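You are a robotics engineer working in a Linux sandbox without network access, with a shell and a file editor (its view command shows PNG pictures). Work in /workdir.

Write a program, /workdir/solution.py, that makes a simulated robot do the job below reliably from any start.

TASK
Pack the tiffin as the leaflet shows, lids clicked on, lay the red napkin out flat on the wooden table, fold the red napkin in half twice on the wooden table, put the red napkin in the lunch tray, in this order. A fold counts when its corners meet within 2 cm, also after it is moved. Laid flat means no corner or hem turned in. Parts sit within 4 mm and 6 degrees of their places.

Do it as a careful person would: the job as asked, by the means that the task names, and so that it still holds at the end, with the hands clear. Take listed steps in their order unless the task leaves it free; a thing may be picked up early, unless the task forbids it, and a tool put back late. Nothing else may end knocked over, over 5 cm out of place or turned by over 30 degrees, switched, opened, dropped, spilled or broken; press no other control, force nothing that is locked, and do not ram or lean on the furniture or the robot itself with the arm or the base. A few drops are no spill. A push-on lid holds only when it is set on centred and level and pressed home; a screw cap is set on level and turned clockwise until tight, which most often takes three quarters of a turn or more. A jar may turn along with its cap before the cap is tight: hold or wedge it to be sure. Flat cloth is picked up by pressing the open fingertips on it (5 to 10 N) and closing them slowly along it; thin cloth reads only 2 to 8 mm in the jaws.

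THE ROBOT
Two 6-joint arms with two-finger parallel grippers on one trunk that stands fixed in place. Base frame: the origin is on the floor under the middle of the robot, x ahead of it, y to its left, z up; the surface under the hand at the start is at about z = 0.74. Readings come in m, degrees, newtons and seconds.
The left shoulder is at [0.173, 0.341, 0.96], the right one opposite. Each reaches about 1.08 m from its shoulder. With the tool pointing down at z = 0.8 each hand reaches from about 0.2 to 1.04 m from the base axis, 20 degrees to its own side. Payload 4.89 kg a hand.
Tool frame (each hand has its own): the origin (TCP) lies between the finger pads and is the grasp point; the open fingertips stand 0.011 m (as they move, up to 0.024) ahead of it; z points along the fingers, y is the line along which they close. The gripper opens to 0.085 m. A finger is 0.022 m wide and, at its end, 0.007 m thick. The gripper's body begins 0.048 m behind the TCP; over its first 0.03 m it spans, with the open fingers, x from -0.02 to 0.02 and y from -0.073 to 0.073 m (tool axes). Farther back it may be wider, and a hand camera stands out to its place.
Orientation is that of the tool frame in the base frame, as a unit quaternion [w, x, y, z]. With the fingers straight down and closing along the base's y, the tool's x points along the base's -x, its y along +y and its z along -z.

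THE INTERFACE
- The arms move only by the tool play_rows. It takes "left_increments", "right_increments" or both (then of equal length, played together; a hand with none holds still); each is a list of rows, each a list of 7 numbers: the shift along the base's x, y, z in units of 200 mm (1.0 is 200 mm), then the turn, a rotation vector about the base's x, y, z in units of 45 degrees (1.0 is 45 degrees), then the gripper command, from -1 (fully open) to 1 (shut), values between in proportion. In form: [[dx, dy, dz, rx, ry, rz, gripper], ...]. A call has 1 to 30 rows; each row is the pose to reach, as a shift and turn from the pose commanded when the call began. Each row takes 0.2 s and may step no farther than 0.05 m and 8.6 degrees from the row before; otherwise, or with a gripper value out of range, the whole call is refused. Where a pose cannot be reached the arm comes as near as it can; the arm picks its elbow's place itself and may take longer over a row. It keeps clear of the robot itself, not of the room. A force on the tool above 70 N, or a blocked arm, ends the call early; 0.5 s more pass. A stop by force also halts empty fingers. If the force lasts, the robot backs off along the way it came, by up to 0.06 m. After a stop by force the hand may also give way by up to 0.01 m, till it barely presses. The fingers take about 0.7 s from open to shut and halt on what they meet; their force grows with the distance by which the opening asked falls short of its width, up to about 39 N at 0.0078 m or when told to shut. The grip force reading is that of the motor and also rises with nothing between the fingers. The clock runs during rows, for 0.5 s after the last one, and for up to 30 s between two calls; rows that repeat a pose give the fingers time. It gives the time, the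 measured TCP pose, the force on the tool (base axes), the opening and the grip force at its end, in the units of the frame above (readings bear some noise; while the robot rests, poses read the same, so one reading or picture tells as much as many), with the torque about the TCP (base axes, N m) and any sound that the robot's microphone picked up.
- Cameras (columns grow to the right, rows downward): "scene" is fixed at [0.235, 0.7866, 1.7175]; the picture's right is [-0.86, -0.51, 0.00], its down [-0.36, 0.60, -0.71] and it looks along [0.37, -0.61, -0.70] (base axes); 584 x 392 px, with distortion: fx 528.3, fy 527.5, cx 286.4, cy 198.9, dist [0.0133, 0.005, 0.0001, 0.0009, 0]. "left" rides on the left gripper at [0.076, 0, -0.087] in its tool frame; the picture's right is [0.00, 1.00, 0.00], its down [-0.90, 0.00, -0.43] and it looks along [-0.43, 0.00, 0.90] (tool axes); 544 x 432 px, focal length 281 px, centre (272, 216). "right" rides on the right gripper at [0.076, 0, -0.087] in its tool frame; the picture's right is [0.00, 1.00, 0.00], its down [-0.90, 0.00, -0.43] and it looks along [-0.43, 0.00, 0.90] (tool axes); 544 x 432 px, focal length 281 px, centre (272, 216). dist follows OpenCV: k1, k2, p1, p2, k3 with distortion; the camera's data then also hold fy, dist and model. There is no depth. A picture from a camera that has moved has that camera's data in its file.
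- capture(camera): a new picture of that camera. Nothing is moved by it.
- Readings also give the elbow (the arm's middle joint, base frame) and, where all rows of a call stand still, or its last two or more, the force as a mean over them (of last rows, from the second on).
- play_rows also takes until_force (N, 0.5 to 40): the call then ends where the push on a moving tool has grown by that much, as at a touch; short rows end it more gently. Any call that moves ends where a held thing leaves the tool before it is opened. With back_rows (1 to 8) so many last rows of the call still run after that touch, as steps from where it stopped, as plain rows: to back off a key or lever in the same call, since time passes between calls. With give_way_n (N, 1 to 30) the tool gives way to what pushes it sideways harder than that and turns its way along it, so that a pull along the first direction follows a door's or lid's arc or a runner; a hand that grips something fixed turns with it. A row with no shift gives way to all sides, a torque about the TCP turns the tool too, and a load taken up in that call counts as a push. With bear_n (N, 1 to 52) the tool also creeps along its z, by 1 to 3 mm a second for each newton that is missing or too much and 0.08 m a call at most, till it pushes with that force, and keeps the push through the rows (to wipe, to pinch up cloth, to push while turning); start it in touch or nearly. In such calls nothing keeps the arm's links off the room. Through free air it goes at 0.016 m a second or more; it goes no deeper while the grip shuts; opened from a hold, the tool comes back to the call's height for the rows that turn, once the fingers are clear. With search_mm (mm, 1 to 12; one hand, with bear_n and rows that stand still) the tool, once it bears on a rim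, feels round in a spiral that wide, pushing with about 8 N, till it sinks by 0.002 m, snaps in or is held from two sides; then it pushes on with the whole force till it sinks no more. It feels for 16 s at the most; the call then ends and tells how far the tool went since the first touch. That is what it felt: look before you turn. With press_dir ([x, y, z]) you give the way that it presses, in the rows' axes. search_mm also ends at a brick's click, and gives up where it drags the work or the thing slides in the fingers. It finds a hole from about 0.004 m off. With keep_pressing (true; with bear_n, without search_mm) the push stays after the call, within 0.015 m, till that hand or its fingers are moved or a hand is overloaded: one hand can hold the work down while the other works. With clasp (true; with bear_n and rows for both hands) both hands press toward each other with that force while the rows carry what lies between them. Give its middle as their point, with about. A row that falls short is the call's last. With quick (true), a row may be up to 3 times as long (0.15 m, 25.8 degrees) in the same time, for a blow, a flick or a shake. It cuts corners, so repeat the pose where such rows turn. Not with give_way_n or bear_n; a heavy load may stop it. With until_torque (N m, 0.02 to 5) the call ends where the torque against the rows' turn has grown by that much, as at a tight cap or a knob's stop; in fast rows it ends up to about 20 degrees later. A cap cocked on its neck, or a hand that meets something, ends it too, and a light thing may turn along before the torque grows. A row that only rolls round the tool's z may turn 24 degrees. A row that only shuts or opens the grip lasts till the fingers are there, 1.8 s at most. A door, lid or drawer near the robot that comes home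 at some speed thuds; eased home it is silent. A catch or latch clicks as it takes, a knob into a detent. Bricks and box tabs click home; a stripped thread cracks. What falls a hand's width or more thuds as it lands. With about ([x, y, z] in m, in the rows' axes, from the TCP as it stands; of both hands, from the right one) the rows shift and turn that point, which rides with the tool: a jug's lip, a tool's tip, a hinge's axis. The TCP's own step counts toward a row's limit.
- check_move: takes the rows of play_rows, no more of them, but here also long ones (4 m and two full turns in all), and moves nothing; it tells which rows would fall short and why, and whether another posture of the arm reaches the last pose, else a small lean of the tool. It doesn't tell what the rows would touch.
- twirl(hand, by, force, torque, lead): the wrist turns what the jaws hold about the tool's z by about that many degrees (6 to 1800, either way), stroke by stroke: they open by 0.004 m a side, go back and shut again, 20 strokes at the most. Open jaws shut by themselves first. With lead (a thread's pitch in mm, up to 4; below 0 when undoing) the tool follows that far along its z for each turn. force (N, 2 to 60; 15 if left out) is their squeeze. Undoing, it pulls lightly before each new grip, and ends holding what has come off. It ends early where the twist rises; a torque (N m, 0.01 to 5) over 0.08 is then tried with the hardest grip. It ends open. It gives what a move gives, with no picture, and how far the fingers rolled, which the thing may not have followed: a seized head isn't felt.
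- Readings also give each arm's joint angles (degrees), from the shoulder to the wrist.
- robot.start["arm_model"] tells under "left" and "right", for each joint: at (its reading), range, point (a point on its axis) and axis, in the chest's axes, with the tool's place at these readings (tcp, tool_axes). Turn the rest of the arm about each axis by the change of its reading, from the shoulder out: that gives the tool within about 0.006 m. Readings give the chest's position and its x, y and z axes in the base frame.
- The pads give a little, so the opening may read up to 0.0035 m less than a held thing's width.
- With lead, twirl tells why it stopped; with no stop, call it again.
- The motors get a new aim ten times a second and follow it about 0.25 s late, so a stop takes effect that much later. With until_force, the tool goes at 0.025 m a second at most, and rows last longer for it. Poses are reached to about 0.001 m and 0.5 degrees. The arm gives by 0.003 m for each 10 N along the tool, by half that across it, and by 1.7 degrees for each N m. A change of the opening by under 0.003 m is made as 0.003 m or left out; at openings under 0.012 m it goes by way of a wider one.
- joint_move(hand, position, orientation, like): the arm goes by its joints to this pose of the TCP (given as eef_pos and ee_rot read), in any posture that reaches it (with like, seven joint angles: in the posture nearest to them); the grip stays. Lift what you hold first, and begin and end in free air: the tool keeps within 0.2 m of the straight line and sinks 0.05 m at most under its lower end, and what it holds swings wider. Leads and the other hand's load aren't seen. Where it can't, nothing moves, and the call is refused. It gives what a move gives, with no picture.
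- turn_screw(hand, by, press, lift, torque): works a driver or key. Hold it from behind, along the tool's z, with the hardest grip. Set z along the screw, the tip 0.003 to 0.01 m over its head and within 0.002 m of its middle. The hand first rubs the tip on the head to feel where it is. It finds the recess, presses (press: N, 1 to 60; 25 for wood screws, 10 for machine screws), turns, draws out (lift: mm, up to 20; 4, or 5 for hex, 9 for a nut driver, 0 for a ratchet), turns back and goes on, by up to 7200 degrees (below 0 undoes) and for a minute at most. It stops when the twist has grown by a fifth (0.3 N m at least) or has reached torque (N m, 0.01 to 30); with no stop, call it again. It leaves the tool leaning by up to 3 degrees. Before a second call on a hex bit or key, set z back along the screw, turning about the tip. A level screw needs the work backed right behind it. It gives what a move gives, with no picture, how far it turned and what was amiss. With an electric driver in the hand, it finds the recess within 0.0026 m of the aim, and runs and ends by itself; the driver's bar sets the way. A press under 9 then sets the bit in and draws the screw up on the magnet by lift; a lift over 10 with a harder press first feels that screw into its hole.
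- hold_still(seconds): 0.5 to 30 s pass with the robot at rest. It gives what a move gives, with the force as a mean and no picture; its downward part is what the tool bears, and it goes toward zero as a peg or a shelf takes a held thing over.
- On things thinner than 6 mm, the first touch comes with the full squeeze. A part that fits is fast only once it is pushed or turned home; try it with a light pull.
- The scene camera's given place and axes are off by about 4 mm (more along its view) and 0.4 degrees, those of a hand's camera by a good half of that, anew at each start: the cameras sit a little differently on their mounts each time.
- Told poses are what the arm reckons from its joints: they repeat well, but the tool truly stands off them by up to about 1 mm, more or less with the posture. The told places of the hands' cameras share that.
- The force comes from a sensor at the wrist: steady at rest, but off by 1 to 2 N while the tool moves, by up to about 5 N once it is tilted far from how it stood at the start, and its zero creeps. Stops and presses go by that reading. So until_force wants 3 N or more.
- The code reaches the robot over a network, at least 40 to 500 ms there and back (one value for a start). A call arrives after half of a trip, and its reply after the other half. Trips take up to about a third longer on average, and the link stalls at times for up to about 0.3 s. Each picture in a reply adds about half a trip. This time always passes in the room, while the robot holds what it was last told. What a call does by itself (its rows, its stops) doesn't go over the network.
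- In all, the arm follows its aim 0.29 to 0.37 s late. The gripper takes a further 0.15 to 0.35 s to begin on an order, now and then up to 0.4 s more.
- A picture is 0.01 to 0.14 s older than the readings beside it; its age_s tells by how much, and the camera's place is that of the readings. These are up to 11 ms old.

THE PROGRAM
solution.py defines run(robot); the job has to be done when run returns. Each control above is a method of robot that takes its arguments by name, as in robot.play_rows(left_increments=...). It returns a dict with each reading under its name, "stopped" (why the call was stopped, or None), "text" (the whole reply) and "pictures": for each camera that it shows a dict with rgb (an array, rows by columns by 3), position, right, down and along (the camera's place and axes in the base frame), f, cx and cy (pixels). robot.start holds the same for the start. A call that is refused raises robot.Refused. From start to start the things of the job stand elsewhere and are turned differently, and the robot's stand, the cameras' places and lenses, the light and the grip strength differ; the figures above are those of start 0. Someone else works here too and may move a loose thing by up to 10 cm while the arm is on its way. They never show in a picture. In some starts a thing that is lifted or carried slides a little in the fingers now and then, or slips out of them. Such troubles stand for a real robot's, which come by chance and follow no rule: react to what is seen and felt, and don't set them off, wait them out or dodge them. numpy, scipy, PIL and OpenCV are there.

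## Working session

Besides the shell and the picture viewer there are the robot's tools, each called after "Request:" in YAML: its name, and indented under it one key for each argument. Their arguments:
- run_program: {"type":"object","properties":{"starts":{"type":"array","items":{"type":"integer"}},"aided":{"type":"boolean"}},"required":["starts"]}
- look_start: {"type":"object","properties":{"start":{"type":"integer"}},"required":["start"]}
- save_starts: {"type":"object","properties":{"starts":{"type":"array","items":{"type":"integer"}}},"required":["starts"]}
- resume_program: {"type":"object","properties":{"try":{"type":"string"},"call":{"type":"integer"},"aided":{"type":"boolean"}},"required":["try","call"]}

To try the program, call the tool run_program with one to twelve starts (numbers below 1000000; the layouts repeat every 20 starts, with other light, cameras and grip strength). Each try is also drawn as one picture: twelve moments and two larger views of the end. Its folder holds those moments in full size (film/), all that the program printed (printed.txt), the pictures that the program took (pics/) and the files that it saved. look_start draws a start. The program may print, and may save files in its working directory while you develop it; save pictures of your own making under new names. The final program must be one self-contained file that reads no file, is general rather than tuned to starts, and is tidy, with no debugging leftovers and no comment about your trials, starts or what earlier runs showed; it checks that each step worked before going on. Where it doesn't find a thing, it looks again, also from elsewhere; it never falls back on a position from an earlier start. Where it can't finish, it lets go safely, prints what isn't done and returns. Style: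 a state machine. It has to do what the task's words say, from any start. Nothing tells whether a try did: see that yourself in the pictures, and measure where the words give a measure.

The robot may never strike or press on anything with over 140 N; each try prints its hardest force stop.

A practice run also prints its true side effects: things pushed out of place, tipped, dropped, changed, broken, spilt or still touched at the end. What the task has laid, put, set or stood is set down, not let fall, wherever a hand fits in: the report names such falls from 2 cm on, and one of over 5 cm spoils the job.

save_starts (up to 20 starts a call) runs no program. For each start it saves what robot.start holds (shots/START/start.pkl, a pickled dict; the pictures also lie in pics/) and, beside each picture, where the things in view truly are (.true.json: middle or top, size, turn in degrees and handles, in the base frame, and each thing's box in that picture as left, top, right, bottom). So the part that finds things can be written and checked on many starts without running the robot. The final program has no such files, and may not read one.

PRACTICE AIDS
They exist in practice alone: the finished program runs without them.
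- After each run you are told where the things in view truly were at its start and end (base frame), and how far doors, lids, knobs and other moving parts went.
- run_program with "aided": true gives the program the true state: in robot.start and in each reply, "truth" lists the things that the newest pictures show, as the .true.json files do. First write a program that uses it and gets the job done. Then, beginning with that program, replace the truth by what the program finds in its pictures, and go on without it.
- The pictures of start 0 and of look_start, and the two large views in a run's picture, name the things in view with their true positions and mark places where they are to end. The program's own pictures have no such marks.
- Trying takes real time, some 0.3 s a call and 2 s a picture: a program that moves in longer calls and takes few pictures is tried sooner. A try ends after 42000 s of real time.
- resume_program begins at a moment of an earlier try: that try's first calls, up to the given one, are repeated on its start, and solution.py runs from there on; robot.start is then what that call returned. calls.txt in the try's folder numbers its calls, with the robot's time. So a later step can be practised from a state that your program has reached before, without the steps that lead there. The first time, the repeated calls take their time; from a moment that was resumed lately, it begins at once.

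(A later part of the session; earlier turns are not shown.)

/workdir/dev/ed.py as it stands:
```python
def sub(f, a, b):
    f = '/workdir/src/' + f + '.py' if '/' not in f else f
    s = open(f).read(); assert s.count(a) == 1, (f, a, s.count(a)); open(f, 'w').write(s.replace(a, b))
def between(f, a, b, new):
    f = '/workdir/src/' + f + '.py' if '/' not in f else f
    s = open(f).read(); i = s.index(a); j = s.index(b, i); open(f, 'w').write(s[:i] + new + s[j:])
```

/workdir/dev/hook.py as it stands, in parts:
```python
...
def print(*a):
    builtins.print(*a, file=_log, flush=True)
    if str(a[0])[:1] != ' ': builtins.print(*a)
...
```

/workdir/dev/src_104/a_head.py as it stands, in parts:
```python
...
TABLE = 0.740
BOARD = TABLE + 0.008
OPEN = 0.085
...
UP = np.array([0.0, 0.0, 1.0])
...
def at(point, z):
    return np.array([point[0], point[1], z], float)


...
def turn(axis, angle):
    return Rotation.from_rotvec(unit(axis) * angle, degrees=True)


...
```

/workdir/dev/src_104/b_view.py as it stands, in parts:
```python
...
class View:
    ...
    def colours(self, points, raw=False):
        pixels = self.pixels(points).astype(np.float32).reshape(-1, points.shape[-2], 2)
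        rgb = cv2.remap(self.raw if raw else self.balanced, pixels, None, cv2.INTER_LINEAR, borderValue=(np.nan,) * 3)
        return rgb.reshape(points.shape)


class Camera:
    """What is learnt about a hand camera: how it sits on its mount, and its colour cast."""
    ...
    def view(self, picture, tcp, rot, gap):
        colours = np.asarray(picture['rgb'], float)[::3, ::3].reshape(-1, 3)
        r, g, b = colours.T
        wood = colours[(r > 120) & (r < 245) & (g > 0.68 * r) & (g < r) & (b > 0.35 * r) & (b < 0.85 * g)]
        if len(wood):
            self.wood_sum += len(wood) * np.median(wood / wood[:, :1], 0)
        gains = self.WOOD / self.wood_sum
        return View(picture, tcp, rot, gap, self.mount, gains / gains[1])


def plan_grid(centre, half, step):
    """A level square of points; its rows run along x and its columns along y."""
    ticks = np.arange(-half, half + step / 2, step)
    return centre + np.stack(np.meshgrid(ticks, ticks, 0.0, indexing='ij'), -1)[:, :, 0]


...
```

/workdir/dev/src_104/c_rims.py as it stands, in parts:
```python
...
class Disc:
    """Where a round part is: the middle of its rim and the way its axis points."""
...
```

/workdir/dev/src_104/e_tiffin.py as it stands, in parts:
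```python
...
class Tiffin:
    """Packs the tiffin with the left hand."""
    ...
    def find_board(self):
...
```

```bash
cd /workdir && cat src/f_sheet.py && sed -n 1,135p src/h_napkin.py | grep -v DBG
```

```text
# ---------------------------------------------------------------- finding the napkin, the tray and the table's edge

SIDE = 0.35
CLOTH_TOP = TABLE + 0.003
TRAY_RIM = TABLE + 0.018
PLAN_STEP = 0.0012
AHEAD, LEFTWARD, BACK = toward(0), toward(90), toward(180)


@dataclass
class Sheet:
    """The napkin as it is seen from above."""
    grid: np.ndarray
    colours: np.ndarray     # at the points of that grid
    outline: np.ndarray
    corners: np.ndarray     # of the four straight sides that fit the outline: far left, far right, near right, near left

    @property
    def centre(self):
        return self.corners.mean(0)

    @property
    def share(self):
        """Its area as a share of the whole napkin's."""
        return cv2.contourArea(np.float32(self.outline[:, :2])) / SIDE ** 2

    @property
    def sides(self):
        """The lengths of its far, right, near and left side."""
        return np.linalg.norm(np.roll(self.corners, -1, 0) - self.corners, axis=-1)

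    @property
    def skew(self):
        """By how much the diagonal from the far left is longer than the other."""
        return length(self.corners[0] - self.corners[2]) - length(self.corners[1] - self.corners[3])

    @property
    def dents(self):
        """By how much the outline falls short of each corner."""
        return np.array([max(0.0, -depth_inside(self.outline, corner)) for corner in self.corners])

    def measures(self, long, wide, leeway):
        """Whether it fills a rectangle of about this size."""
        misses = min(np.abs(self.sides - np.roll([long, wide] * 2, shift)).max() for shift in (0, 1))
        return misses < leeway and abs(self.share * SIDE ** 2 - long * wide) < 0.4 * leeway * (long + wide)

    def tip(self, way):
        """The point of the outline that lies farthest one way."""
        return self.outline[np.argmax(self.outline @ way)]

    def pointing(self, tip):
        """The heading in which a tip of the outline points."""
        distances = np.linalg.norm(self.outline - tip, axis=-1)
        return heading(tip - self.outline[(distances > 0.01) & (distances < 0.045)].mean(0))


def mosaic(views, grid):
    """The colours at a grid's points, each from the view that looks down on it most steeply."""
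    colours = np.array([view.colours(grid, raw=True) for view in views])
    slants = np.array([np.linalg.norm(grid - view.origin, axis=-1) / (view.origin[2] - TABLE) for view in views])
    best = np.where(np.isnan(colours[..., 0]), np.inf, slants).argmin(0)
    return np.take_along_axis(colours, best[None, ..., None], 0)[0]


def red_checks(colours):
    r, g, b = np.moveaxis(colours, -1, 0)
    return ndimage.binary_opening((r - g > 0.33 * r) & (np.abs(g - b) < 0.4 * (r - g)) & (r > 50), np.ones((3, 3)))


def cloth_mask(colours):
    """Where a plan shows the napkin: its red checks, grown out to the border with the table."""
    r, g, b = np.moveaxis(colours, -1, 0)
    red = red_checks(colours)
    red &= largest_patch(ndimage.distance_transform_edt(~red) * PLAN_STEP < 0.025)
    if red.sum() * PLAN_STEP ** 2 < 0.002:
        return None
    away = ndimage.distance_transform_edt(~red) * PLAN_STEP
    core = ndimage.distance_transform_edt(away < 0.02) * PLAN_STEP > 0.022
    kinds = np.select([core, (away > 0.04) | np.isnan(r)], [cv2.GC_FGD, cv2.GC_BGD], cv2.GC_PR_BGD).astype(np.uint8)
    tints = np.nan_to_num(np.stack([50 + 3 * (g - b), 100 + 0.4 * (r - g), 0.2 * g], -1)).clip(0, 255).astype(np.uint8)
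    cv2.grabCut(tints, kinds, None, None, None, 4, cv2.GC_INIT_WITH_MASK)
    return largest_patch(ndimage.binary_opening(np.isin(kinds, (cv2.GC_FGD, cv2.GC_PR_FGD)), np.ones((3, 3))))


def fit_corners(outline):
    """The corners of four straight sides that fit an outline, clockwise from the far left."""
    corners = cv2.boxPoints(cv2.minAreaRect(np.float32(outline))).astype(float)
    corners = corners[np.argsort([(90 - heading(corner - corners.mean(0))) % 360 for corner in corners])]
    for reach in (0.05, 0.012):
        normals, offsets = [], []
        for start, end in zip(corners, np.roll(corners, -1, 0)):
            way = unit(end - start)
            along, across = (outline - (start + end) / 2) @ way, (outline - start) @ [-way[1], way[0]]
            near = outline[(np.abs(along) < 0.42 * length(end - start)) & (np.abs(across) < reach)]
            line = cv2.fitLine(np.float32(np.vstack([near, start, end]) * 1000), cv2.DIST_L1, 0, 0.01, 0.001).ravel()
            normals.append([-line[1], line[0]])
            offsets.append(normals[-1] @ line[2:] / 1000)
        corners = np.array([np.linalg.lstsq([normals[side - 1], normals[side]], [offsets[side - 1], offsets[side]],
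                                            rcond=None)[0] for side in range(4)], float)
    return corners


def find_sheet(views, around, edge):
    """As much of the napkin as lies beyond the table's edge and within 0.3 m of a point; None if there is none."""
    grid = plan_grid(around, 0.3, PLAN_STEP)
    colours = mosaic(views, grid)
    mask = cloth_mask(np.where(grid[..., :1] > edge, colours, np.nan))
    if mask is None:
        return None
    columns, rows = cv2.findContours(mask.astype(np.uint8), cv2.RETR_EXTERNAL, cv2.CHAIN_APPROX_NONE)[0][0][:, 0].T
    outline = grid[rows, columns]
    return Sheet(grid, colours, outline, np.array([at(corner, CLOTH_TOP) for corner in fit_corners(outline[:, :2])]))


def still_there(sheet, view, point):
    """Whether a close picture shows the napkin round a point as it was seen before."""
    slack, half = round(0.009 / PLAN_STEP), round(0.06 / PLAN_STEP)
    row, column = np.clip(np.round((point - sheet.grid[0, 0])[:2] / PLAN_STEP).astype(int),
                          half + slack, len(sheet.grid) - half - slack)
    now = orange(view.colours(sheet.grid[row - half:row + half, column - half:column + half], raw=True))
    half += slack
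    before = orange(sheet.colours[row - half:row + half, column - half:column + half])
    likeness = cv2.matchTemplate(np.nan_to_num(before), np.nan_to_num(now), cv2.TM_CCOEFF_NORMED,
                                 mask=np.float32(np.isfinite(now)))
    print('  likeness', round(float(np.nan_to_num(likeness).max()), 2), (np.array(np.unravel_index(np.nan_to_num(likeness).argmax(), likeness.shape)) - slack) * 1.2)  #DBG
    return np.nan_to_num(likeness).max() > 0.6


def teal(colours):
    r, g, b = np.moveaxis(colours, -1, 0)
    return (g > 1.35 * r) & (b > 1.35 * r) & (b < 1.5 * g) & (g > 30)


def wooden(colours):
    r, g, b = np.moveaxis(colours, -1, 0)
    return (r > g) & (g > 0.68 * r) & (b < 0.87 * g)


def find_tray(view):
    """The corners of as much of the tray as a view shows; None if it shows none."""
    grid = plan_grid(at(view.tcp, TRAY_RIM), 0.45, 0.002)
    corners = patch_corners(grid, teal(view.colours(grid)))
    return None if corners is None else np.array([at(corner, TRAY_RIM) for corner in corners])


def tray_shift(views, corners):
    """How far the tray has moved from these corners, by views in which it is partly hidden."""
    step, reach = 0.003, 40
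    grid = plan_grid(corners.mean(0), 0.3, step)
    plans = [view.colours(grid) for view in views]
    votes = sum(1.0 * teal(plan) - wooden(plan) for plan in plans)
    shape = [[depth_inside(corners, point) > 0 for point in row] for row in grid[reach:-reach, reach:-reach]]
    scores = cv2.matchTemplate(np.float32(votes), np.float32(shape), cv2.TM_CCORR)
    return at(min(np.argwhere(scores > scores.max() - 20) - reach, key=length), 0) * step


def find_wood(view, point, way, reach, half_width):
    """Where bare wood begins on a line through a point; None if the view shows no such border within reach."""
    line = point + np.arange(-reach, reach, 0.001)[:, None] * way
    grid = line[:, None] + np.linspace(-half_width, half_width, 80)[:, None] * np.cross(UP, way)
    r, g, b = np.moveaxis(view.colours(grid, raw=True), -1, 0)
    warmth = (g - b) / (g + 10)
    rise = ndimage.gaussian_filter1d(np.percentile(np.nan_to_num(warmth[6:] - warmth[:-6]), 35, axis=1), 2)
    return line[3 + rise.argmax()] if rise.max() > 0.045 else None


# ---------------------------------------------------------------- laying out, folding and moving the napkin

# By the napkin's number of folds:
SIZES = [(SIDE, SIDE), (SIDE, SIDE / 2), (SIDE / 2, SIDE / 2)]
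OVERHANGS = [0.018, 0.018, 0.021]           # so much of it stands out over the table's edge without drooping
LANDINGS = [(0.0145, 0.0), (0.022, 0.0025)]  # the fingers lay a hem down so far short of the far side, and to the left

TRAY_LOOKOUTS = [(0.58, -0.38), (0.72, -0.42), (0.45, -0.55), (0.45, -0.2), (0.7, -0.15), (0.62, -0.7)]
NAPKIN_LOOKOUTS = [(0.0, 0.0), (0.0, -0.2), (0.0, 0.2), (0.12, 0.0), (-0.15, 0.0)]


class Napkin:
    """Works on the napkin in the free lane between the tray and the tiffin's board."""

    def __init__(self, rig, tiffin):
        self.rig, self.tiffin, self.hands = rig, tiffin, ClothHands(rig)
        self.tray = None    # its corners
        self.edge = None    # x of the table's near edge
        self.lane = None    # y of the lane's middle
        self.sheet = None   # the napkin as it was last seen
        self.folds = 0
        self.facing = 0.0   # the heading of the side opposite the second fold
        self.drawn = None   # x of the far side, once the near side is drawn over the table's edge

    # -- looking

    def spot(self, ahead, left=0.0):
        """A point of the table, from where the lane's middle meets the near edge."""
        return np.array([self.edge + ahead, self.lane + left, CLOTH_TOP])

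    def lookout(self, hand, point, lean=0.0):
        """A pose high over a point, or as near to it as the arm reaches."""
        reach = point[:2] - ARM_BASES[hand]
        wrist = at(ARM_BASES[hand] + unit(reach) * min(length(reach), 0.79), 1.25)
        rot = turn(LEFTWARD, -lean) * down()
        return Pose(wrist + rot.apply(WRIST * UP), rot, OPEN)

    def look_over(self, hand, point, lean=0.0):
        self.rig.travel({hand: self.lookout(hand, np.asarray(point), lean)}, CLEAR, within=0.1)
        return self.rig.look(hand)

    def locate_tray(self):
        last = [] if self.tray is None else [self.tray.mean(0)]
        for point in last + TRAY_LOOKOUTS:
            for _ in range(3):
                corners = find_tray(self.look_over(RIGHT, point))
                if corners is None or depth_inside(corners, corners.mean(0)) < 0.03:
                    break
                seen_from, point = point, corners.mean(0)
                if length(point[:2] - seen_from[:2]) < 0.025 and depth_inside(corners, point) > 0.1:
                    self.tray = corners
                    return
        raise Trouble('the lunch tray is not to be seen')

    def survey(self):
        """Finds the tray, the lane and the table's edge."""
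        self.locate_tray()
        self.lane = (self.tray[:, 1].max() + self.tiffin.board[:, 1].min()) / 2 - 0.012
        for back in (0.08, 0.16, 0.0):
            view = self.look_over(LEFT, [self.tray[:, 0].mean() - back, self.lane], -10)
            edge = find_wood(view, np.array([0.5, self.lane, TABLE]), AHEAD, 0.4, 0.16)
            if edge is not None:
                self.edge = edge[0]
                return
        raise Trouble('the edge of the table is not to be seen')

    def look(self):
        """Sees how the napkin lies, with the right hand out of the way."""
        for shift in NAPKIN_LOOKOUTS:
            point = self.spot(0.19 + shift[0], shift[1])
            self.rig.travel({LEFT: self.lookout(LEFT, point, -10), RIGHT: self.lookout(RIGHT, self.spot(0.1, -0.4 + shift[1]))},
                            CLEAR, within=0.1)
            self.sheet = find_sheet([self.rig.look(LEFT), self.look_over(LEFT, point, 10)], point, self.edge)
            if self.sheet and np.abs(self.sheet.outline - point).max() < 0.29:
                return self.sheet
        raise Trouble('the napkin is not to be seen')

    # -- laying it out

    def far_corners(self):
        return {hand: self.sheet.tip(0.6 * AHEAD + side * LEFTWARD) for hand, side in OUTWARD.items()}

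    def spread(self):
        """Drags the two far corners apart."""
        corners = self.far_corners()
        poses = {hand: tips_at(corners[hand] - 0.002 * AHEAD - 0.021 * side * LEFTWARD, 0, 0.0, 15, 14 * side)
                 for hand, side in OUTWARD.items()}
        self.hands.hover(poses, self.sheet)
        self.hands.bear_on(poses, 6)
        self.hands.slide({hand: self.spot(0.38, 0.17 * side) - corners[hand] for hand, side in OUTWARD.items()}, 6)
        self.hands.release(poses, AJAR)

    def shake_out(self):
        """Lets the napkin hang by its far corners in front of the table, and draws it back on over the edge."""
        def holding(ahead, height, lean=12):
            return {hand: tips_at(self.spot(ahead, 0.131 * side), 0, 0.0, lean, height=height) for hand, side in OUTWARD.items()}

        poses, inward = {}, {}
        for hand, corner in self.far_corners().items():
            yaw = np.clip(self.sheet.pointing(corner) - 45 * OUTWARD[hand], -30, 30)
            inward[hand] = toward(yaw - 90 * OUTWARD[hand])
            poses[hand] = tips_at(corner + 0.025 * inward[hand] - 0.01 * toward(yaw), yaw, 0.034, 12)
        self.hands.hover(poses, self.sheet)
        self.hands.bear_on(poses, 6)
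        self.hands.pinch(inward, 6)
        self.hands.carry(holding(0.34, 0.04))
        for way in ((0.1, 0.38), (-0.04, 0.38, 5), (-0.04, 0.08, 5), (0.22, 0.08), (0.35, 0.03)):
            self.hands.carry(holding(*way), 0.023)
        self.hands.bear_on(holding(0.365, 0.0), 5)
        self.hands.unpinch({hand: -side * LEFTWARD for hand, side in OUTWARD.items()}, 5, 0.042)

    def square_up(self):
        """Draws the ends of the shorter diagonal apart."""
        far_left, far_right, near_right, near_left = self.sheet.corners
        ends = min({LEFT: far_left, RIGHT: near_right}, {LEFT: near_left, RIGHT: far_right}, key=lambda ends: length(ends[LEFT] - ends[RIGHT]))
        way = unit(ends[LEFT] - ends[RIGHT])
        poses = {hand: tips_at(ends[hand] - 0.035 * side * way + 0.01 * AHEAD, 0, AJAR, 10) for hand, side in OUTWARD.items()}
        self.hands.hover(poses, self.sheet)
        self.hands.bear_on(poses, 5)
        self.hands.slide({hand: side * way * (0.006 + 0.3 * abs(self.sheet.skew)) for hand, side in OUTWARD.items()}, 5)
        self.hands.release(poses, AJAR)

    # -- folding it

    def holds_on(self, end):
        """A point for each hand on the napkin's far or near side, a little in from the corners."""
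        left, right = self.sheet.corners[[0, 1] if end is AHEAD else [3, 2]]
        inward = unit(right - left)
```

```bash
cd /workdir/dev && cat > sv.py <<'EOF'
"""survey pictures of every start number that was run: {start: [picture dicts]}"""
import glob, json, re, os, pickle, numpy as np, cv2
def load(f):
    p = {k: np.array(v) if isinstance(v, list) else v for k, v in json.load(open(f[:-3] + 'json')).items()}
    p['rgb'] = cv2.imread(f)[:, :, ::-1].copy(); return p
def hand(p):
    from scipy.spatial.transform import Rotation
    T = np.array([[0, 1, 0], [-0.902, 0, -0.4318], [-0.4318, 0, 0.902]]).T
    R = Rotation.from_matrix(np.column_stack([p[k] for k in ('right', 'down', 'along')]) @ T.T)
    return p['position'] - R.apply([0.076, 0, -0.087]), R
def truth(s):
    out = {}
    for k in (s % 20, s % 20 + 20):
        for f in glob.glob(f'/workdir/shots/{k}/pics/*.true.json'):
            t = json.load(open(f)); t = t.get('things', t) if isinstance(t, dict) else t
            out.update({x['name']: x for x in t})
    return out
def surveys():
    out = {}
    for d in sorted(glob.glob('/workdir/runs/*_start*')):
        fs = sorted(glob.glob(d + '/pics/*_left.png'))[1:5]
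        if len(fs) < 4: continue
        ps = [json.load(open(f[:-3] + 'json'))['position'] for f in fs]
        k = [i for i, p in enumerate(ps) if abs(p[2] - 1.1672) < 0.002]
        if abs(ps[0][0] - 0.444) < 0.002 and abs(ps[0][2] - 1.187) < 0.002 and k and int(fs[0][-12:-9]) < 4 and 'seed' not in d and int(d.split('/')[-1][:3]) not in (101, 102): out[int(d.split('start')[1])] = fs[:k[0] + 1]
    return out
EOF
cat > t18.py <<'EOF'
from sv import *
exec(''.join(l for f in sorted(glob.glob('../src/*.py')) for l in open(f) if '#DBG' not in l))
np.set_printoptions(precision=2, suppress=True, linewidth=200)
S = surveys(); print(len(S)); print(truth(3)['tiffin board'])
rows = []
for s, fs in S.items():
    cam = Camera()
    for f in fs: p = load(f); v = cam.view(p, *hand(p), OPEN)
    t = truth(s); b = np.array(t['tiffin board']['centre'])
    def med(c, h, raw=True): 
        x = v.colours(plan_grid(c, h, 0.004), raw).reshape(-1, 3); x = x[np.isfinite(x[:, 0])]; return np.r_[np.median(x[:, 0]), np.median(x[:, 1:] / x[:, :1].clip(1), 0)]
    w = cam.wood_sum / cam.wood_sum[0]
    rows.append(np.r_[s, med(at(b + [0, -0.16, 0], TABLE), 0.025), w[1:], med(at(b + [0.04, 0.004, 0], BOARD), 0.012), med(at(b + [0.04, 0.004, 0], BOARD), 0.012, False)[1:], med(at(b + [-0.05, 0.23, 0], BOARD), 0.03, False)])
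rows = np.array(rows); np.save('rows.npy', rows)
for i, n in enumerate('start woodR woodG woodB estG estB boardR boardG boardB balboardG balboardB floorR balfloorG balfloorB'.split()):
    if i: print(n, np.percentile(rows[:, i], [0, 2, 10, 50, 90, 98, 100]), rows[[rows[:, i].argmin(), rows[:, i].argmax()], 0])
print(np.percentile(rows[:, 5] - rows[:, 3], [0, 2, 10, 50, 90, 98, 100]))
EOF
python3 t18.py
```

```text
132
{'name': 'tiffin board', 'centre': [0.606, 0.233, 0.744], 'size': [0.245, 0.33, 0.008], 'yaw': -90.0, 'tilt': 0, 'foot_top_z': [0.74, 0.748], 'box': [101, 0, 335, 216]}
woodR [152.53 166.99 180.64 204.57 230.26 250.14 254.52] [54. 30.]
woodG [0.76 0.78 0.8  0.83 0.86 0.88 0.94] [44. 35.]
woodB [0.54 0.57 0.6  0.64 0.7  0.73 0.79] [44. 35.]
estG [0.75 0.78 0.79 0.82 0.86 0.87 0.93] [44. 35.]
estB [0.53 0.56 0.58 0.62 0.68 0.69 0.75] [44. 35.]
boardR [139.12 146.42 154.86 173.62 195.6  216.9  224.12] [200. 242.]
boardG [0.97 1.   1.02 1.06 1.11 1.13 1.2 ] [44. 35.]
boardB [0.96 1.   1.04 1.12 1.22 1.26 1.36] [44. 35.]
balboardG [1.02 1.05 1.05 1.06 1.07 1.07 1.07] [273. 210.]
balboardB [0.98 1.08 1.1  1.11 1.12 1.13 1.14] [273. 201.]
floorR [151.39 155.17 164.68 186.42 214.41 231.83 236.15] [250.  24.]
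balfloorG [0.9  0.92 0.93 0.93 0.94 0.94 0.95] [273. 210.]
balfloorB [0.78 0.86 0.87 0.89 0.9  0.91 0.91] [273. 250.]
[-0.08 -0.04 -0.03 -0.02 -0.01 -0.01  0.05]
```

```bash
cd /workdir/dev && python3 - <<'EOF'
from ed import *
sub('b_view', '''        wood = colours[(r > 120) & (r < 245) & (g > 0.68 * r) & (g < r) & (b > 0.35 * r) & (b < 0.85 * g)]
        if len(wood):
            self.wood_sum += len(wood) * np.median(wood / wood[:, :1], 0)
''', '''        warm = (r > 120) & (r < 245) & (g > 0.68 * r) & (g < r) & (b > 0.35 * r) & (b < 0.85 * g)
        if warm.any():
            # Under warm light the floor is among these colours; the wood's are the deeper ones.
            tints = colours[warm] / r[warm, None]
            wood = tints[tints[:, 2] < 1.2 * np.percentile(tints[:, 2], 20)]
            self.wood_sum += len(wood) * np.median(wood, 0)
''')
EOF
cat > t19.py <<'EOF'
from sv import *
import sys
exec(''.join(l for f in sorted(glob.glob('../src/*.py')) for l in open(f) if '#DBG' not in l))
np.set_printoptions(precision=2, suppress=True, linewidth=200)
S = surveys()
AUG = dict(none=(1, 1, 1), warm=(1.06, 1, .94), cool=(.94, 1, 1.06), green=(.97, 1.03, .97), magenta=(1.03, .97, 1.03), dark=(.75,) * 3, bright=(1.15,) * 3)
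for name, gain in AUG.items():
  rows = []
  for s, fs in S.items():
    cam = Camera()
    for f in fs: p = load(f); p['rgb'] = np.where(p['rgb'] > 253, 255, p['rgb'] * np.array(gain)).clip(0, 255); v = cam.view(p, *hand(p), OPEN)
    t = truth(s)['tiffin board']; b = np.array(t['centre'])
    def med(c, h): 
        x = v.colours(plan_grid(c, h, 0.004)).reshape(-1, 3); x = x[np.isfinite(x[:, 0])]; return np.median(x[:, 1:] / x[:, :1].clip(1), 0)
    T = Tiffin(None); T.look_from = lambda *a: v; T.places = {0: Disc(b, UP)}
    true = np.array([(b + turn(UP, t['yaw']).apply([x * 0.1225, y * 0.165, 0]))[:2] for x in (-1, 1) for y in (-1, 1)])
    try: T.find_board(); e = np.linalg.norm(true[:, None] - T.board, axis=-1).min(1).max() * 1000
    except Trouble: e = 999
    rows.append(np.r_[s, med(at(b + [0.04, 0.004, 0], BOARD), 0.012), med(at(b + [-0.05, 0.23, 0], BOARD), 0.03), e])
  rows = np.array(rows); print(name, [np.percentile(rows[:, i], [0, 2, 50, 98, 100]) for i in (1, 2, 4)], np.percentile(rows[:, 5], [50, 90]), [(int(r[0]), int(r[5])) for r in rows if r[5] > 12])
EOF
python3 t19.py
```

```text
none [array([1.05, 1.05, 1.06, 1.07, 1.08]), array([1.06, 1.1 , 1.11, 1.14, 1.14]), array([0.85, 0.87, 0.89, 0.91, 0.92])] [11.1  16.65] [(10, 17), (7, 13), (25, 23), (31, 12), (33, 13), (50, 16), (70, 14), (200, 13), (210, 16), (170, 13), (216, 14), (230, 16), (231, 21), (240, 13), (243, 21), (248, 16), (249, 13), (250, 19), (251, 26), (252, 14), (262, 21), (263, 13), (23, 21), (26, 14), (35, 13), (266, 38), (269, 16), (270, 19)]
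warm [array([0.95, 0.98, 1.06, 1.08, 1.09]), array([0.82, 0.89, 1.11, 1.13, 1.15]), array([0.66, 0.72, 0.88, 0.91, 0.93])] [11.1  16.65] [(10, 17), (7, 13), (16, 999), (25, 23), (31, 12), (37, 14), (30, 13), (50, 16), (200, 13), (210, 31), (170, 13), (57, 999), (216, 14), (230, 999), (231, 21), (240, 13), (245, 999), (248, 14), (249, 13), (250, 16), (251, 26), (252, 14), (262, 21), (263, 13), (23, 13), (26, 14), (35, 13), (269, 16), (270, 19), (273, 999)]
cool [array([1.02, 1.04, 1.06, 1.08, 1.09]), array([1.02, 1.09, 1.12, 1.17, 1.23]), array([0.85, 0.87, 0.89, 0.93, 0.98])] [11.1 16.7] [(10, 19), (7, 13), (16, 30), (25, 23), (31, 12), (33, 13), (37, 14), (50, 16), (70, 52), (200, 13), (210, 16), (170, 13), (216, 14), (231, 29), (240, 13), (243, 21), (248, 14), (250, 26), (251, 26), (252, 14), (262, 21), (263, 13), (23, 21), (24, 61), (26, 14), (266, 38), (269, 16), (270, 19)]
green [array([1.04, 1.05, 1.06, 1.07, 1.07]), array([1.06, 1.08, 1.11, 1.13, 1.14]), array([0.84, 0.86, 0.88, 0.9 , 0.91])] [11.1  14.53] [(10, 17), (7, 13), (25, 23), (31, 12), (33, 13), (37, 14), (30, 13), (50, 16), (200, 13), (210, 16), (170, 13), (216, 14), (231, 21), (240, 13), (243, 21), (248, 14), (249, 13), (250, 19), (251, 26), (252, 14), (262, 21), (263, 13), (23, 21), (24, 13), (26, 14), (35, 13), (266, 38), (269, 16), (270, 19)]
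magenta [array([1.05, 1.05, 1.06, 1.08, 1.08]), array([1.08, 1.1 , 1.12, 1.17, 1.19]), array([0.86, 0.87, 0.9 , 0.93, 0.95])] [11.1  14.53] [(10, 19), (7, 13), (25, 23), (31, 12), (33, 13), (30, 16), (50, 16), (70, 14), (210, 16), (170, 13), (216, 14), (231, 29), (240, 13), (248, 14), (250, 16), (251, 26), (252, 14), (262, 21), (263, 13), (23, 13), (26, 14), (266, 38), (269, 16), (270, 19)]
dark [array([1.01, 1.04, 1.06, 1.07, 1.07]), array([1.05, 1.08, 1.11, 1.13, 1.29]), array([0.84, 0.86, 0.88, 0.91, 0.91])] [11.1  21.71] [(1, 13), (10, 19), (3, 20), (8, 41), (7, 13), (16, 30), (25, 23), (31, 12), (33, 13), (37, 14), (30, 15), (50, 16), (70, 14), (19, 13), (200, 13), (206, 39), (207, 42), (208, 45), (210, 16), (170, 19), (53, 13), (85, 23), (214, 13), (216, 14), (231, 18), (234, 13), (240, 13), (243, 21), (245, 13), (248, 16), (249, 13), (250, 26), (251, 26), (252, 14), (255, 13), (262, 21), (263, 13), (23, 21), (24, 62), (26, 14), (29, 31), (35, 13), (264, 32), (266, 38), (269, 16), (270, 19)]
bright [array([1.  , 1.02, 1.07, 1.08, 1.11]), array([1.  , 1.02, 1.12, 1.15, 1.17]), array([0.85, 0.86, 0.89, 0.94, 0.99])] [11.1  14.53] [(10, 17), (25, 23), (31, 12), (30, 197), (50, 16), (70, 14), (200, 13), (210, 79), (170, 13), (216, 14), (230, 198), (242, 21), (248, 14), (249, 13), (250, 16), (252, 14), (24, 75), (26, 14), (35, 13), (269, 16), (270, 19)]
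```

```bash
cd /workdir && ls && ls dev src && cat src/b_view.py && cat dev/t19.py && cat dev/sv.py
```

```text
__pycache__
dev
pics
runs
shots
solution.py
src
start0
v
dev:
_r.py
base.py
build.sh
caps.py
cols.pkl
corp.py
crop.py
crops.py
d.sh
data.py
drop.py
e1.py
e2.py
e3.py
e4.py
e5.py
ed.py
f.sh
fall.py
fo.py
g.sh
h_carryover.py
hook.py
keys.txt
kin.py
lab.py
last.sh
mont.py
mounts.pkl
off.py
pics.py
pics.sh
pk.py
probe.py
r239.py
res.py
rows.npy
s.sh
shuffle.py
shuffle2.py
sol.py
solution_073.py
solution_077.py
solution_087.py
solution_095.py
solution_104.py
src_059
src_063
src_072
src_073
src_077
src_087
src_095
src_104
sum.py
sv.py
t.py
t1.py
t10.py
t11.py
t12.py
t13.py
t14.py
t15.py
t16.py
t17.py
t18.py
t19.py
t2.py
t3.py
t4.py
t5.py
t6.py
t7.py
t8.py
t9.py
x.py
x_lab.py
y.py

src:
a_head.py
b_view.py
c_rims.py
d_rig.py
e_tiffin.py
f_sheet.py
g_cloth.py
h_napkin.py
z_run.py
# ---------------------------------------------------------------- pictures

class View:
    """A hand camera's picture. What the fingers hide, or lies outside it, reads as NaN."""

    def __init__(self, picture, tcp, rot, gap, mount, gains):
        self.picture, self.tcp, self.rot = picture, tcp, rot
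        self.remount(mount)
        self.raw = np.array(picture['rgb'], np.float32)
        self.balanced = cv2.GaussianBlur(np.float32(np.minimum(self.raw * gains, 255 * gains.min())), (0, 0), 0.7)
        hidden = self._fingers(gap)
        self.raw[hidden] = self.balanced[hidden] = np.nan

    def remount(self, mount):
        """Corrects the told camera pose by a shift and a turn in the camera's own axes."""
        axes = np.column_stack([self.picture[key] for key in ('right', 'down', 'along')])
        self.origin = np.asarray(self.picture['position']) + axes @ mount[:3]
        self.axes = axes @ Rotation.from_rotvec(mount[3:]).as_matrix()

    def _fingers(self, gap):
        inner, tip = gap / 2 - 0.002, tip_length(gap) + 0.002
        sections = [(tip, 0.013, inner, inner + 0.011), (tip - 0.036, 0.013, inner, inner + 0.019),
                    (tip - 0.056, 0.020, inner * 0.7, inner + 0.032), (-0.07, 0.020, 0.0, 0.075)]
        mask = np.zeros(self.raw.shape[:2], np.uint8)
        for side in (-1, 1):
            for pair in zip(sections, sections[1:]):
                box = [[x, side * y, z] for z, half, *span in pair for x in (-half, half) for y in span]
                outline = self.pixels(self.tcp + self.rot.apply(box))
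                cv2.fillConvexPoly(mask, cv2.convexHull(outline.astype(np.int32)), 1)
        return mask > 0

    def pixels(self, points):
        local = (points - self.origin) @ self.axes
        depth = np.maximum(local[..., 2:], 1e-3)
        return local[..., :2] / depth * self.picture['f'] + [self.picture['cx'], self.picture['cy']]

    def on_plane(self, pixels, point, normal):
        """Where the pixels' rays meet a plane."""
        flat = (pixels - [self.picture['cx'], self.picture['cy']]) / self.picture['f']
        rays = np.column_stack([flat, np.ones(len(flat))]) @ self.axes.T
        return self.origin + rays * ((point - self.origin) @ normal / (rays @ normal))[:, None]

    def colours(self, points, raw=False):
        pixels = self.pixels(points).astype(np.float32).reshape(-1, points.shape[-2], 2)
        rgb = cv2.remap(self.raw if raw else self.balanced, pixels, None, cv2.INTER_LINEAR, borderValue=(np.nan,) * 3)
        return rgb.reshape(points.shape)


class Camera:
    """What is learnt about a hand camera: how it sits on its mount, and its colour cast."""
    WOOD = np.array([1.0, 0.82, 0.62])

    def __init__(self):
        self.mount = np.zeros(6)
        self.wood_sum = self.WOOD.copy()

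    def view(self, picture, tcp, rot, gap):
        colours = np.asarray(picture['rgb'], float)[::3, ::3].reshape(-1, 3)
        r, g, b = colours.T
        warm = (r > 120) & (r < 245) & (g > 0.68 * r) & (g < r) & (b > 0.35 * r) & (b < 0.85 * g)
        if warm.any():
            # Under warm light the floor is among these colours; the wood's are the deeper ones.
            tints = colours[warm] / r[warm, None]
            wood = tints[tints[:, 2] < 1.2 * np.percentile(tints[:, 2], 20)]
            self.wood_sum += len(wood) * np.median(wood, 0)
        gains = self.WOOD / self.wood_sum
        return View(picture, tcp, rot, gap, self.mount, gains / gains[1])


def plan_grid(centre, half, step):
    """A level square of points; its rows run along x and its columns along y."""
    ticks = np.arange(-half, half + step / 2, step)
    return centre + np.stack(np.meshgrid(ticks, ticks, 0.0, indexing='ij'), -1)[:, :, 0]


def grey(rgb):
    return rgb.mean(-1)


def white(rgb):
    return rgb.min(-1)


def blue(rgb):
    return rgb[..., 2]


def yellow(rgb):
    return np.minimum(rgb[..., 0], rgb[..., 1]) - rgb[..., 2]


def lemon(rgb):
    """Above zero for yellows, below for wood and browns."""
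    return 2.5 * rgb[..., 1] - 1.5 * rgb[..., 0] - rgb[..., 2]


def deep_yellow(rgb):
    return (lemon(rgb) > 0) & (yellow(rgb) > 0.4 * rgb[..., 0])


def orange(rgb):
    return rgb[..., 0] - rgb[..., 1]


def cyan(rgb):
    return np.minimum(rgb[..., 1], rgb[..., 2]) - rgb[..., 0]


def navy(rgb):
    return rgb[..., 2] - np.maximum(rgb[..., 0], rgb[..., 1]) - np.abs(rgb[..., 0] - rgb[..., 1])


def fried(rgb):
    """Above zero for the cutlets' brown, below for wood and for reds."""
    return np.minimum(orange(rgb) - 0.22 * rgb[..., 0], 0.68 * rgb[..., 1] - rgb[..., 2])


def largest_patch(mask):
    labels, count = ndimage.label(mask)
    return labels == np.bincount(labels[mask]).argmax() if count else mask


def patch_corners(grid, mask):
    """The corners of the rectangle round the largest patch of a plan mask; None if there is none."""
    mask = ndimage.binary_opening(mask, np.ones((2, 2)))
    if not mask.any():
        return None
    largest = mask & largest_patch(ndimage.binary_dilation(mask))
    return cv2.boxPoints(cv2.minAreaRect(grid[largest][:, :2].astype(np.float32))).astype(float)


def depth_inside(corners, point):
    """How far a point lies inside an outline; below zero outside it."""
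    return cv2.pointPolygonTest(np.float32(corners)[:, :2].copy(), (float(point[0]), float(point[1])), True)


from sv import *
import sys
exec(''.join(l for f in sorted(glob.glob('../src/*.py')) for l in open(f) if '#DBG' not in l))
np.set_printoptions(precision=2, suppress=True, linewidth=200)
S = surveys()
AUG = dict(none=(1, 1, 1), warm=(1.06, 1, .94), cool=(.94, 1, 1.06), green=(.97, 1.03, .97), magenta=(1.03, .97, 1.03), dark=(.75,) * 3, bright=(1.15,) * 3)
for name, gain in AUG.items():
  rows = []
  for s, fs in S.items():
    cam = Camera()
    for f in fs: p = load(f); p['rgb'] = np.where(p['rgb'] > 253, 255, p['rgb'] * np.array(gain)).clip(0, 255); v = cam.view(p, *hand(p), OPEN)
    t = truth(s)['tiffin board']; b = np.array(t['centre'])
    def med(c, h): 
        x = v.colours(plan_grid(c, h, 0.004)).reshape(-1, 3); x = x[np.isfinite(x[:, 0])]; return np.median(x[:, 1:] / x[:, :1].clip(1), 0)
    T = Tiffin(None); T.look_from = lambda *a: v; T.places = {0: Disc(b, UP)}
    true = np.array([(b + turn(UP, t['yaw']).apply([x * 0.1225, y * 0.165, 0]))[:2] for x in (-1, 1) for y in (-1, 1)])
    try: T.find_board(); e = np.linalg.norm(true[:, None] - T.board, axis=-1).min(1).max() * 1000
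    except Trouble: e = 999
    rows.append(np.r_[s, med(at(b + [0.04, 0.004, 0], BOARD), 0.012), med(at(b + [-0.05, 0.23, 0], BOARD), 0.03), e])
  rows = np.array(rows); print(name, [np.percentile(rows[:, i], [0, 2, 50, 98, 100]) for i in (1, 2, 4)], np.percentile(rows[:, 5], [50, 90]), [(int(r[0]), int(r[5])) for r in rows if r[5] > 12])
"""survey pictures of every start number that was run: {start: [picture dicts]}"""
import glob, json, re, os, pickle, numpy as np, cv2
def load(f):
    p = {k: np.array(v) if isinstance(v, list) else v for k, v in json.load(open(f[:-3] + 'json')).items()}
    p['rgb'] = cv2.imread(f)[:, :, ::-1].copy(); return p
def hand(p):
    from scipy.spatial.transform import Rotation
    T = np.array([[0, 1, 0], [-0.902, 0, -0.4318], [-0.4318, 0, 0.902]]).T
    R = Rotation.from_matrix(np.column_stack([p[k] for k in ('right', 'down', 'along')]) @ T.T)
    return p['position'] - R.apply([0.076, 0, -0.087]), R
def truth(s):
    out = {}
    for k in (s % 20, s % 20 + 20):
        for f in glob.glob(f'/workdir/shots/{k}/pics/*.true.json'):
            t = json.load(open(f)); t = t.get('things', t) if isinstance(t, dict) else t
            out.update({x['name']: x for x in t})
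    return out
def surveys():
    out = {}
    for d in sorted(glob.glob('/workdir/runs/*_start*')):
        fs = sorted(glob.glob(d + '/pics/*_left.png'))[1:5]
        if len(fs) < 4: continue
        ps = [json.load(open(f[:-3] + 'json'))['position'] for f in fs]
        k = [i for i, p in enumerate(ps) if abs(p[2] - 1.1672) < 0.002]
        if abs(ps[0][0] - 0.444) < 0.002 and abs(ps[0][2] - 1.187) < 0.002 and k and int(fs[0][-12:-9]) < 4 and 'seed' not in d and int(d.split('/')[-1][:3]) not in (101, 102): out[int(d.split('start')[1])] = fs[:k[0] + 1]
    return out
```

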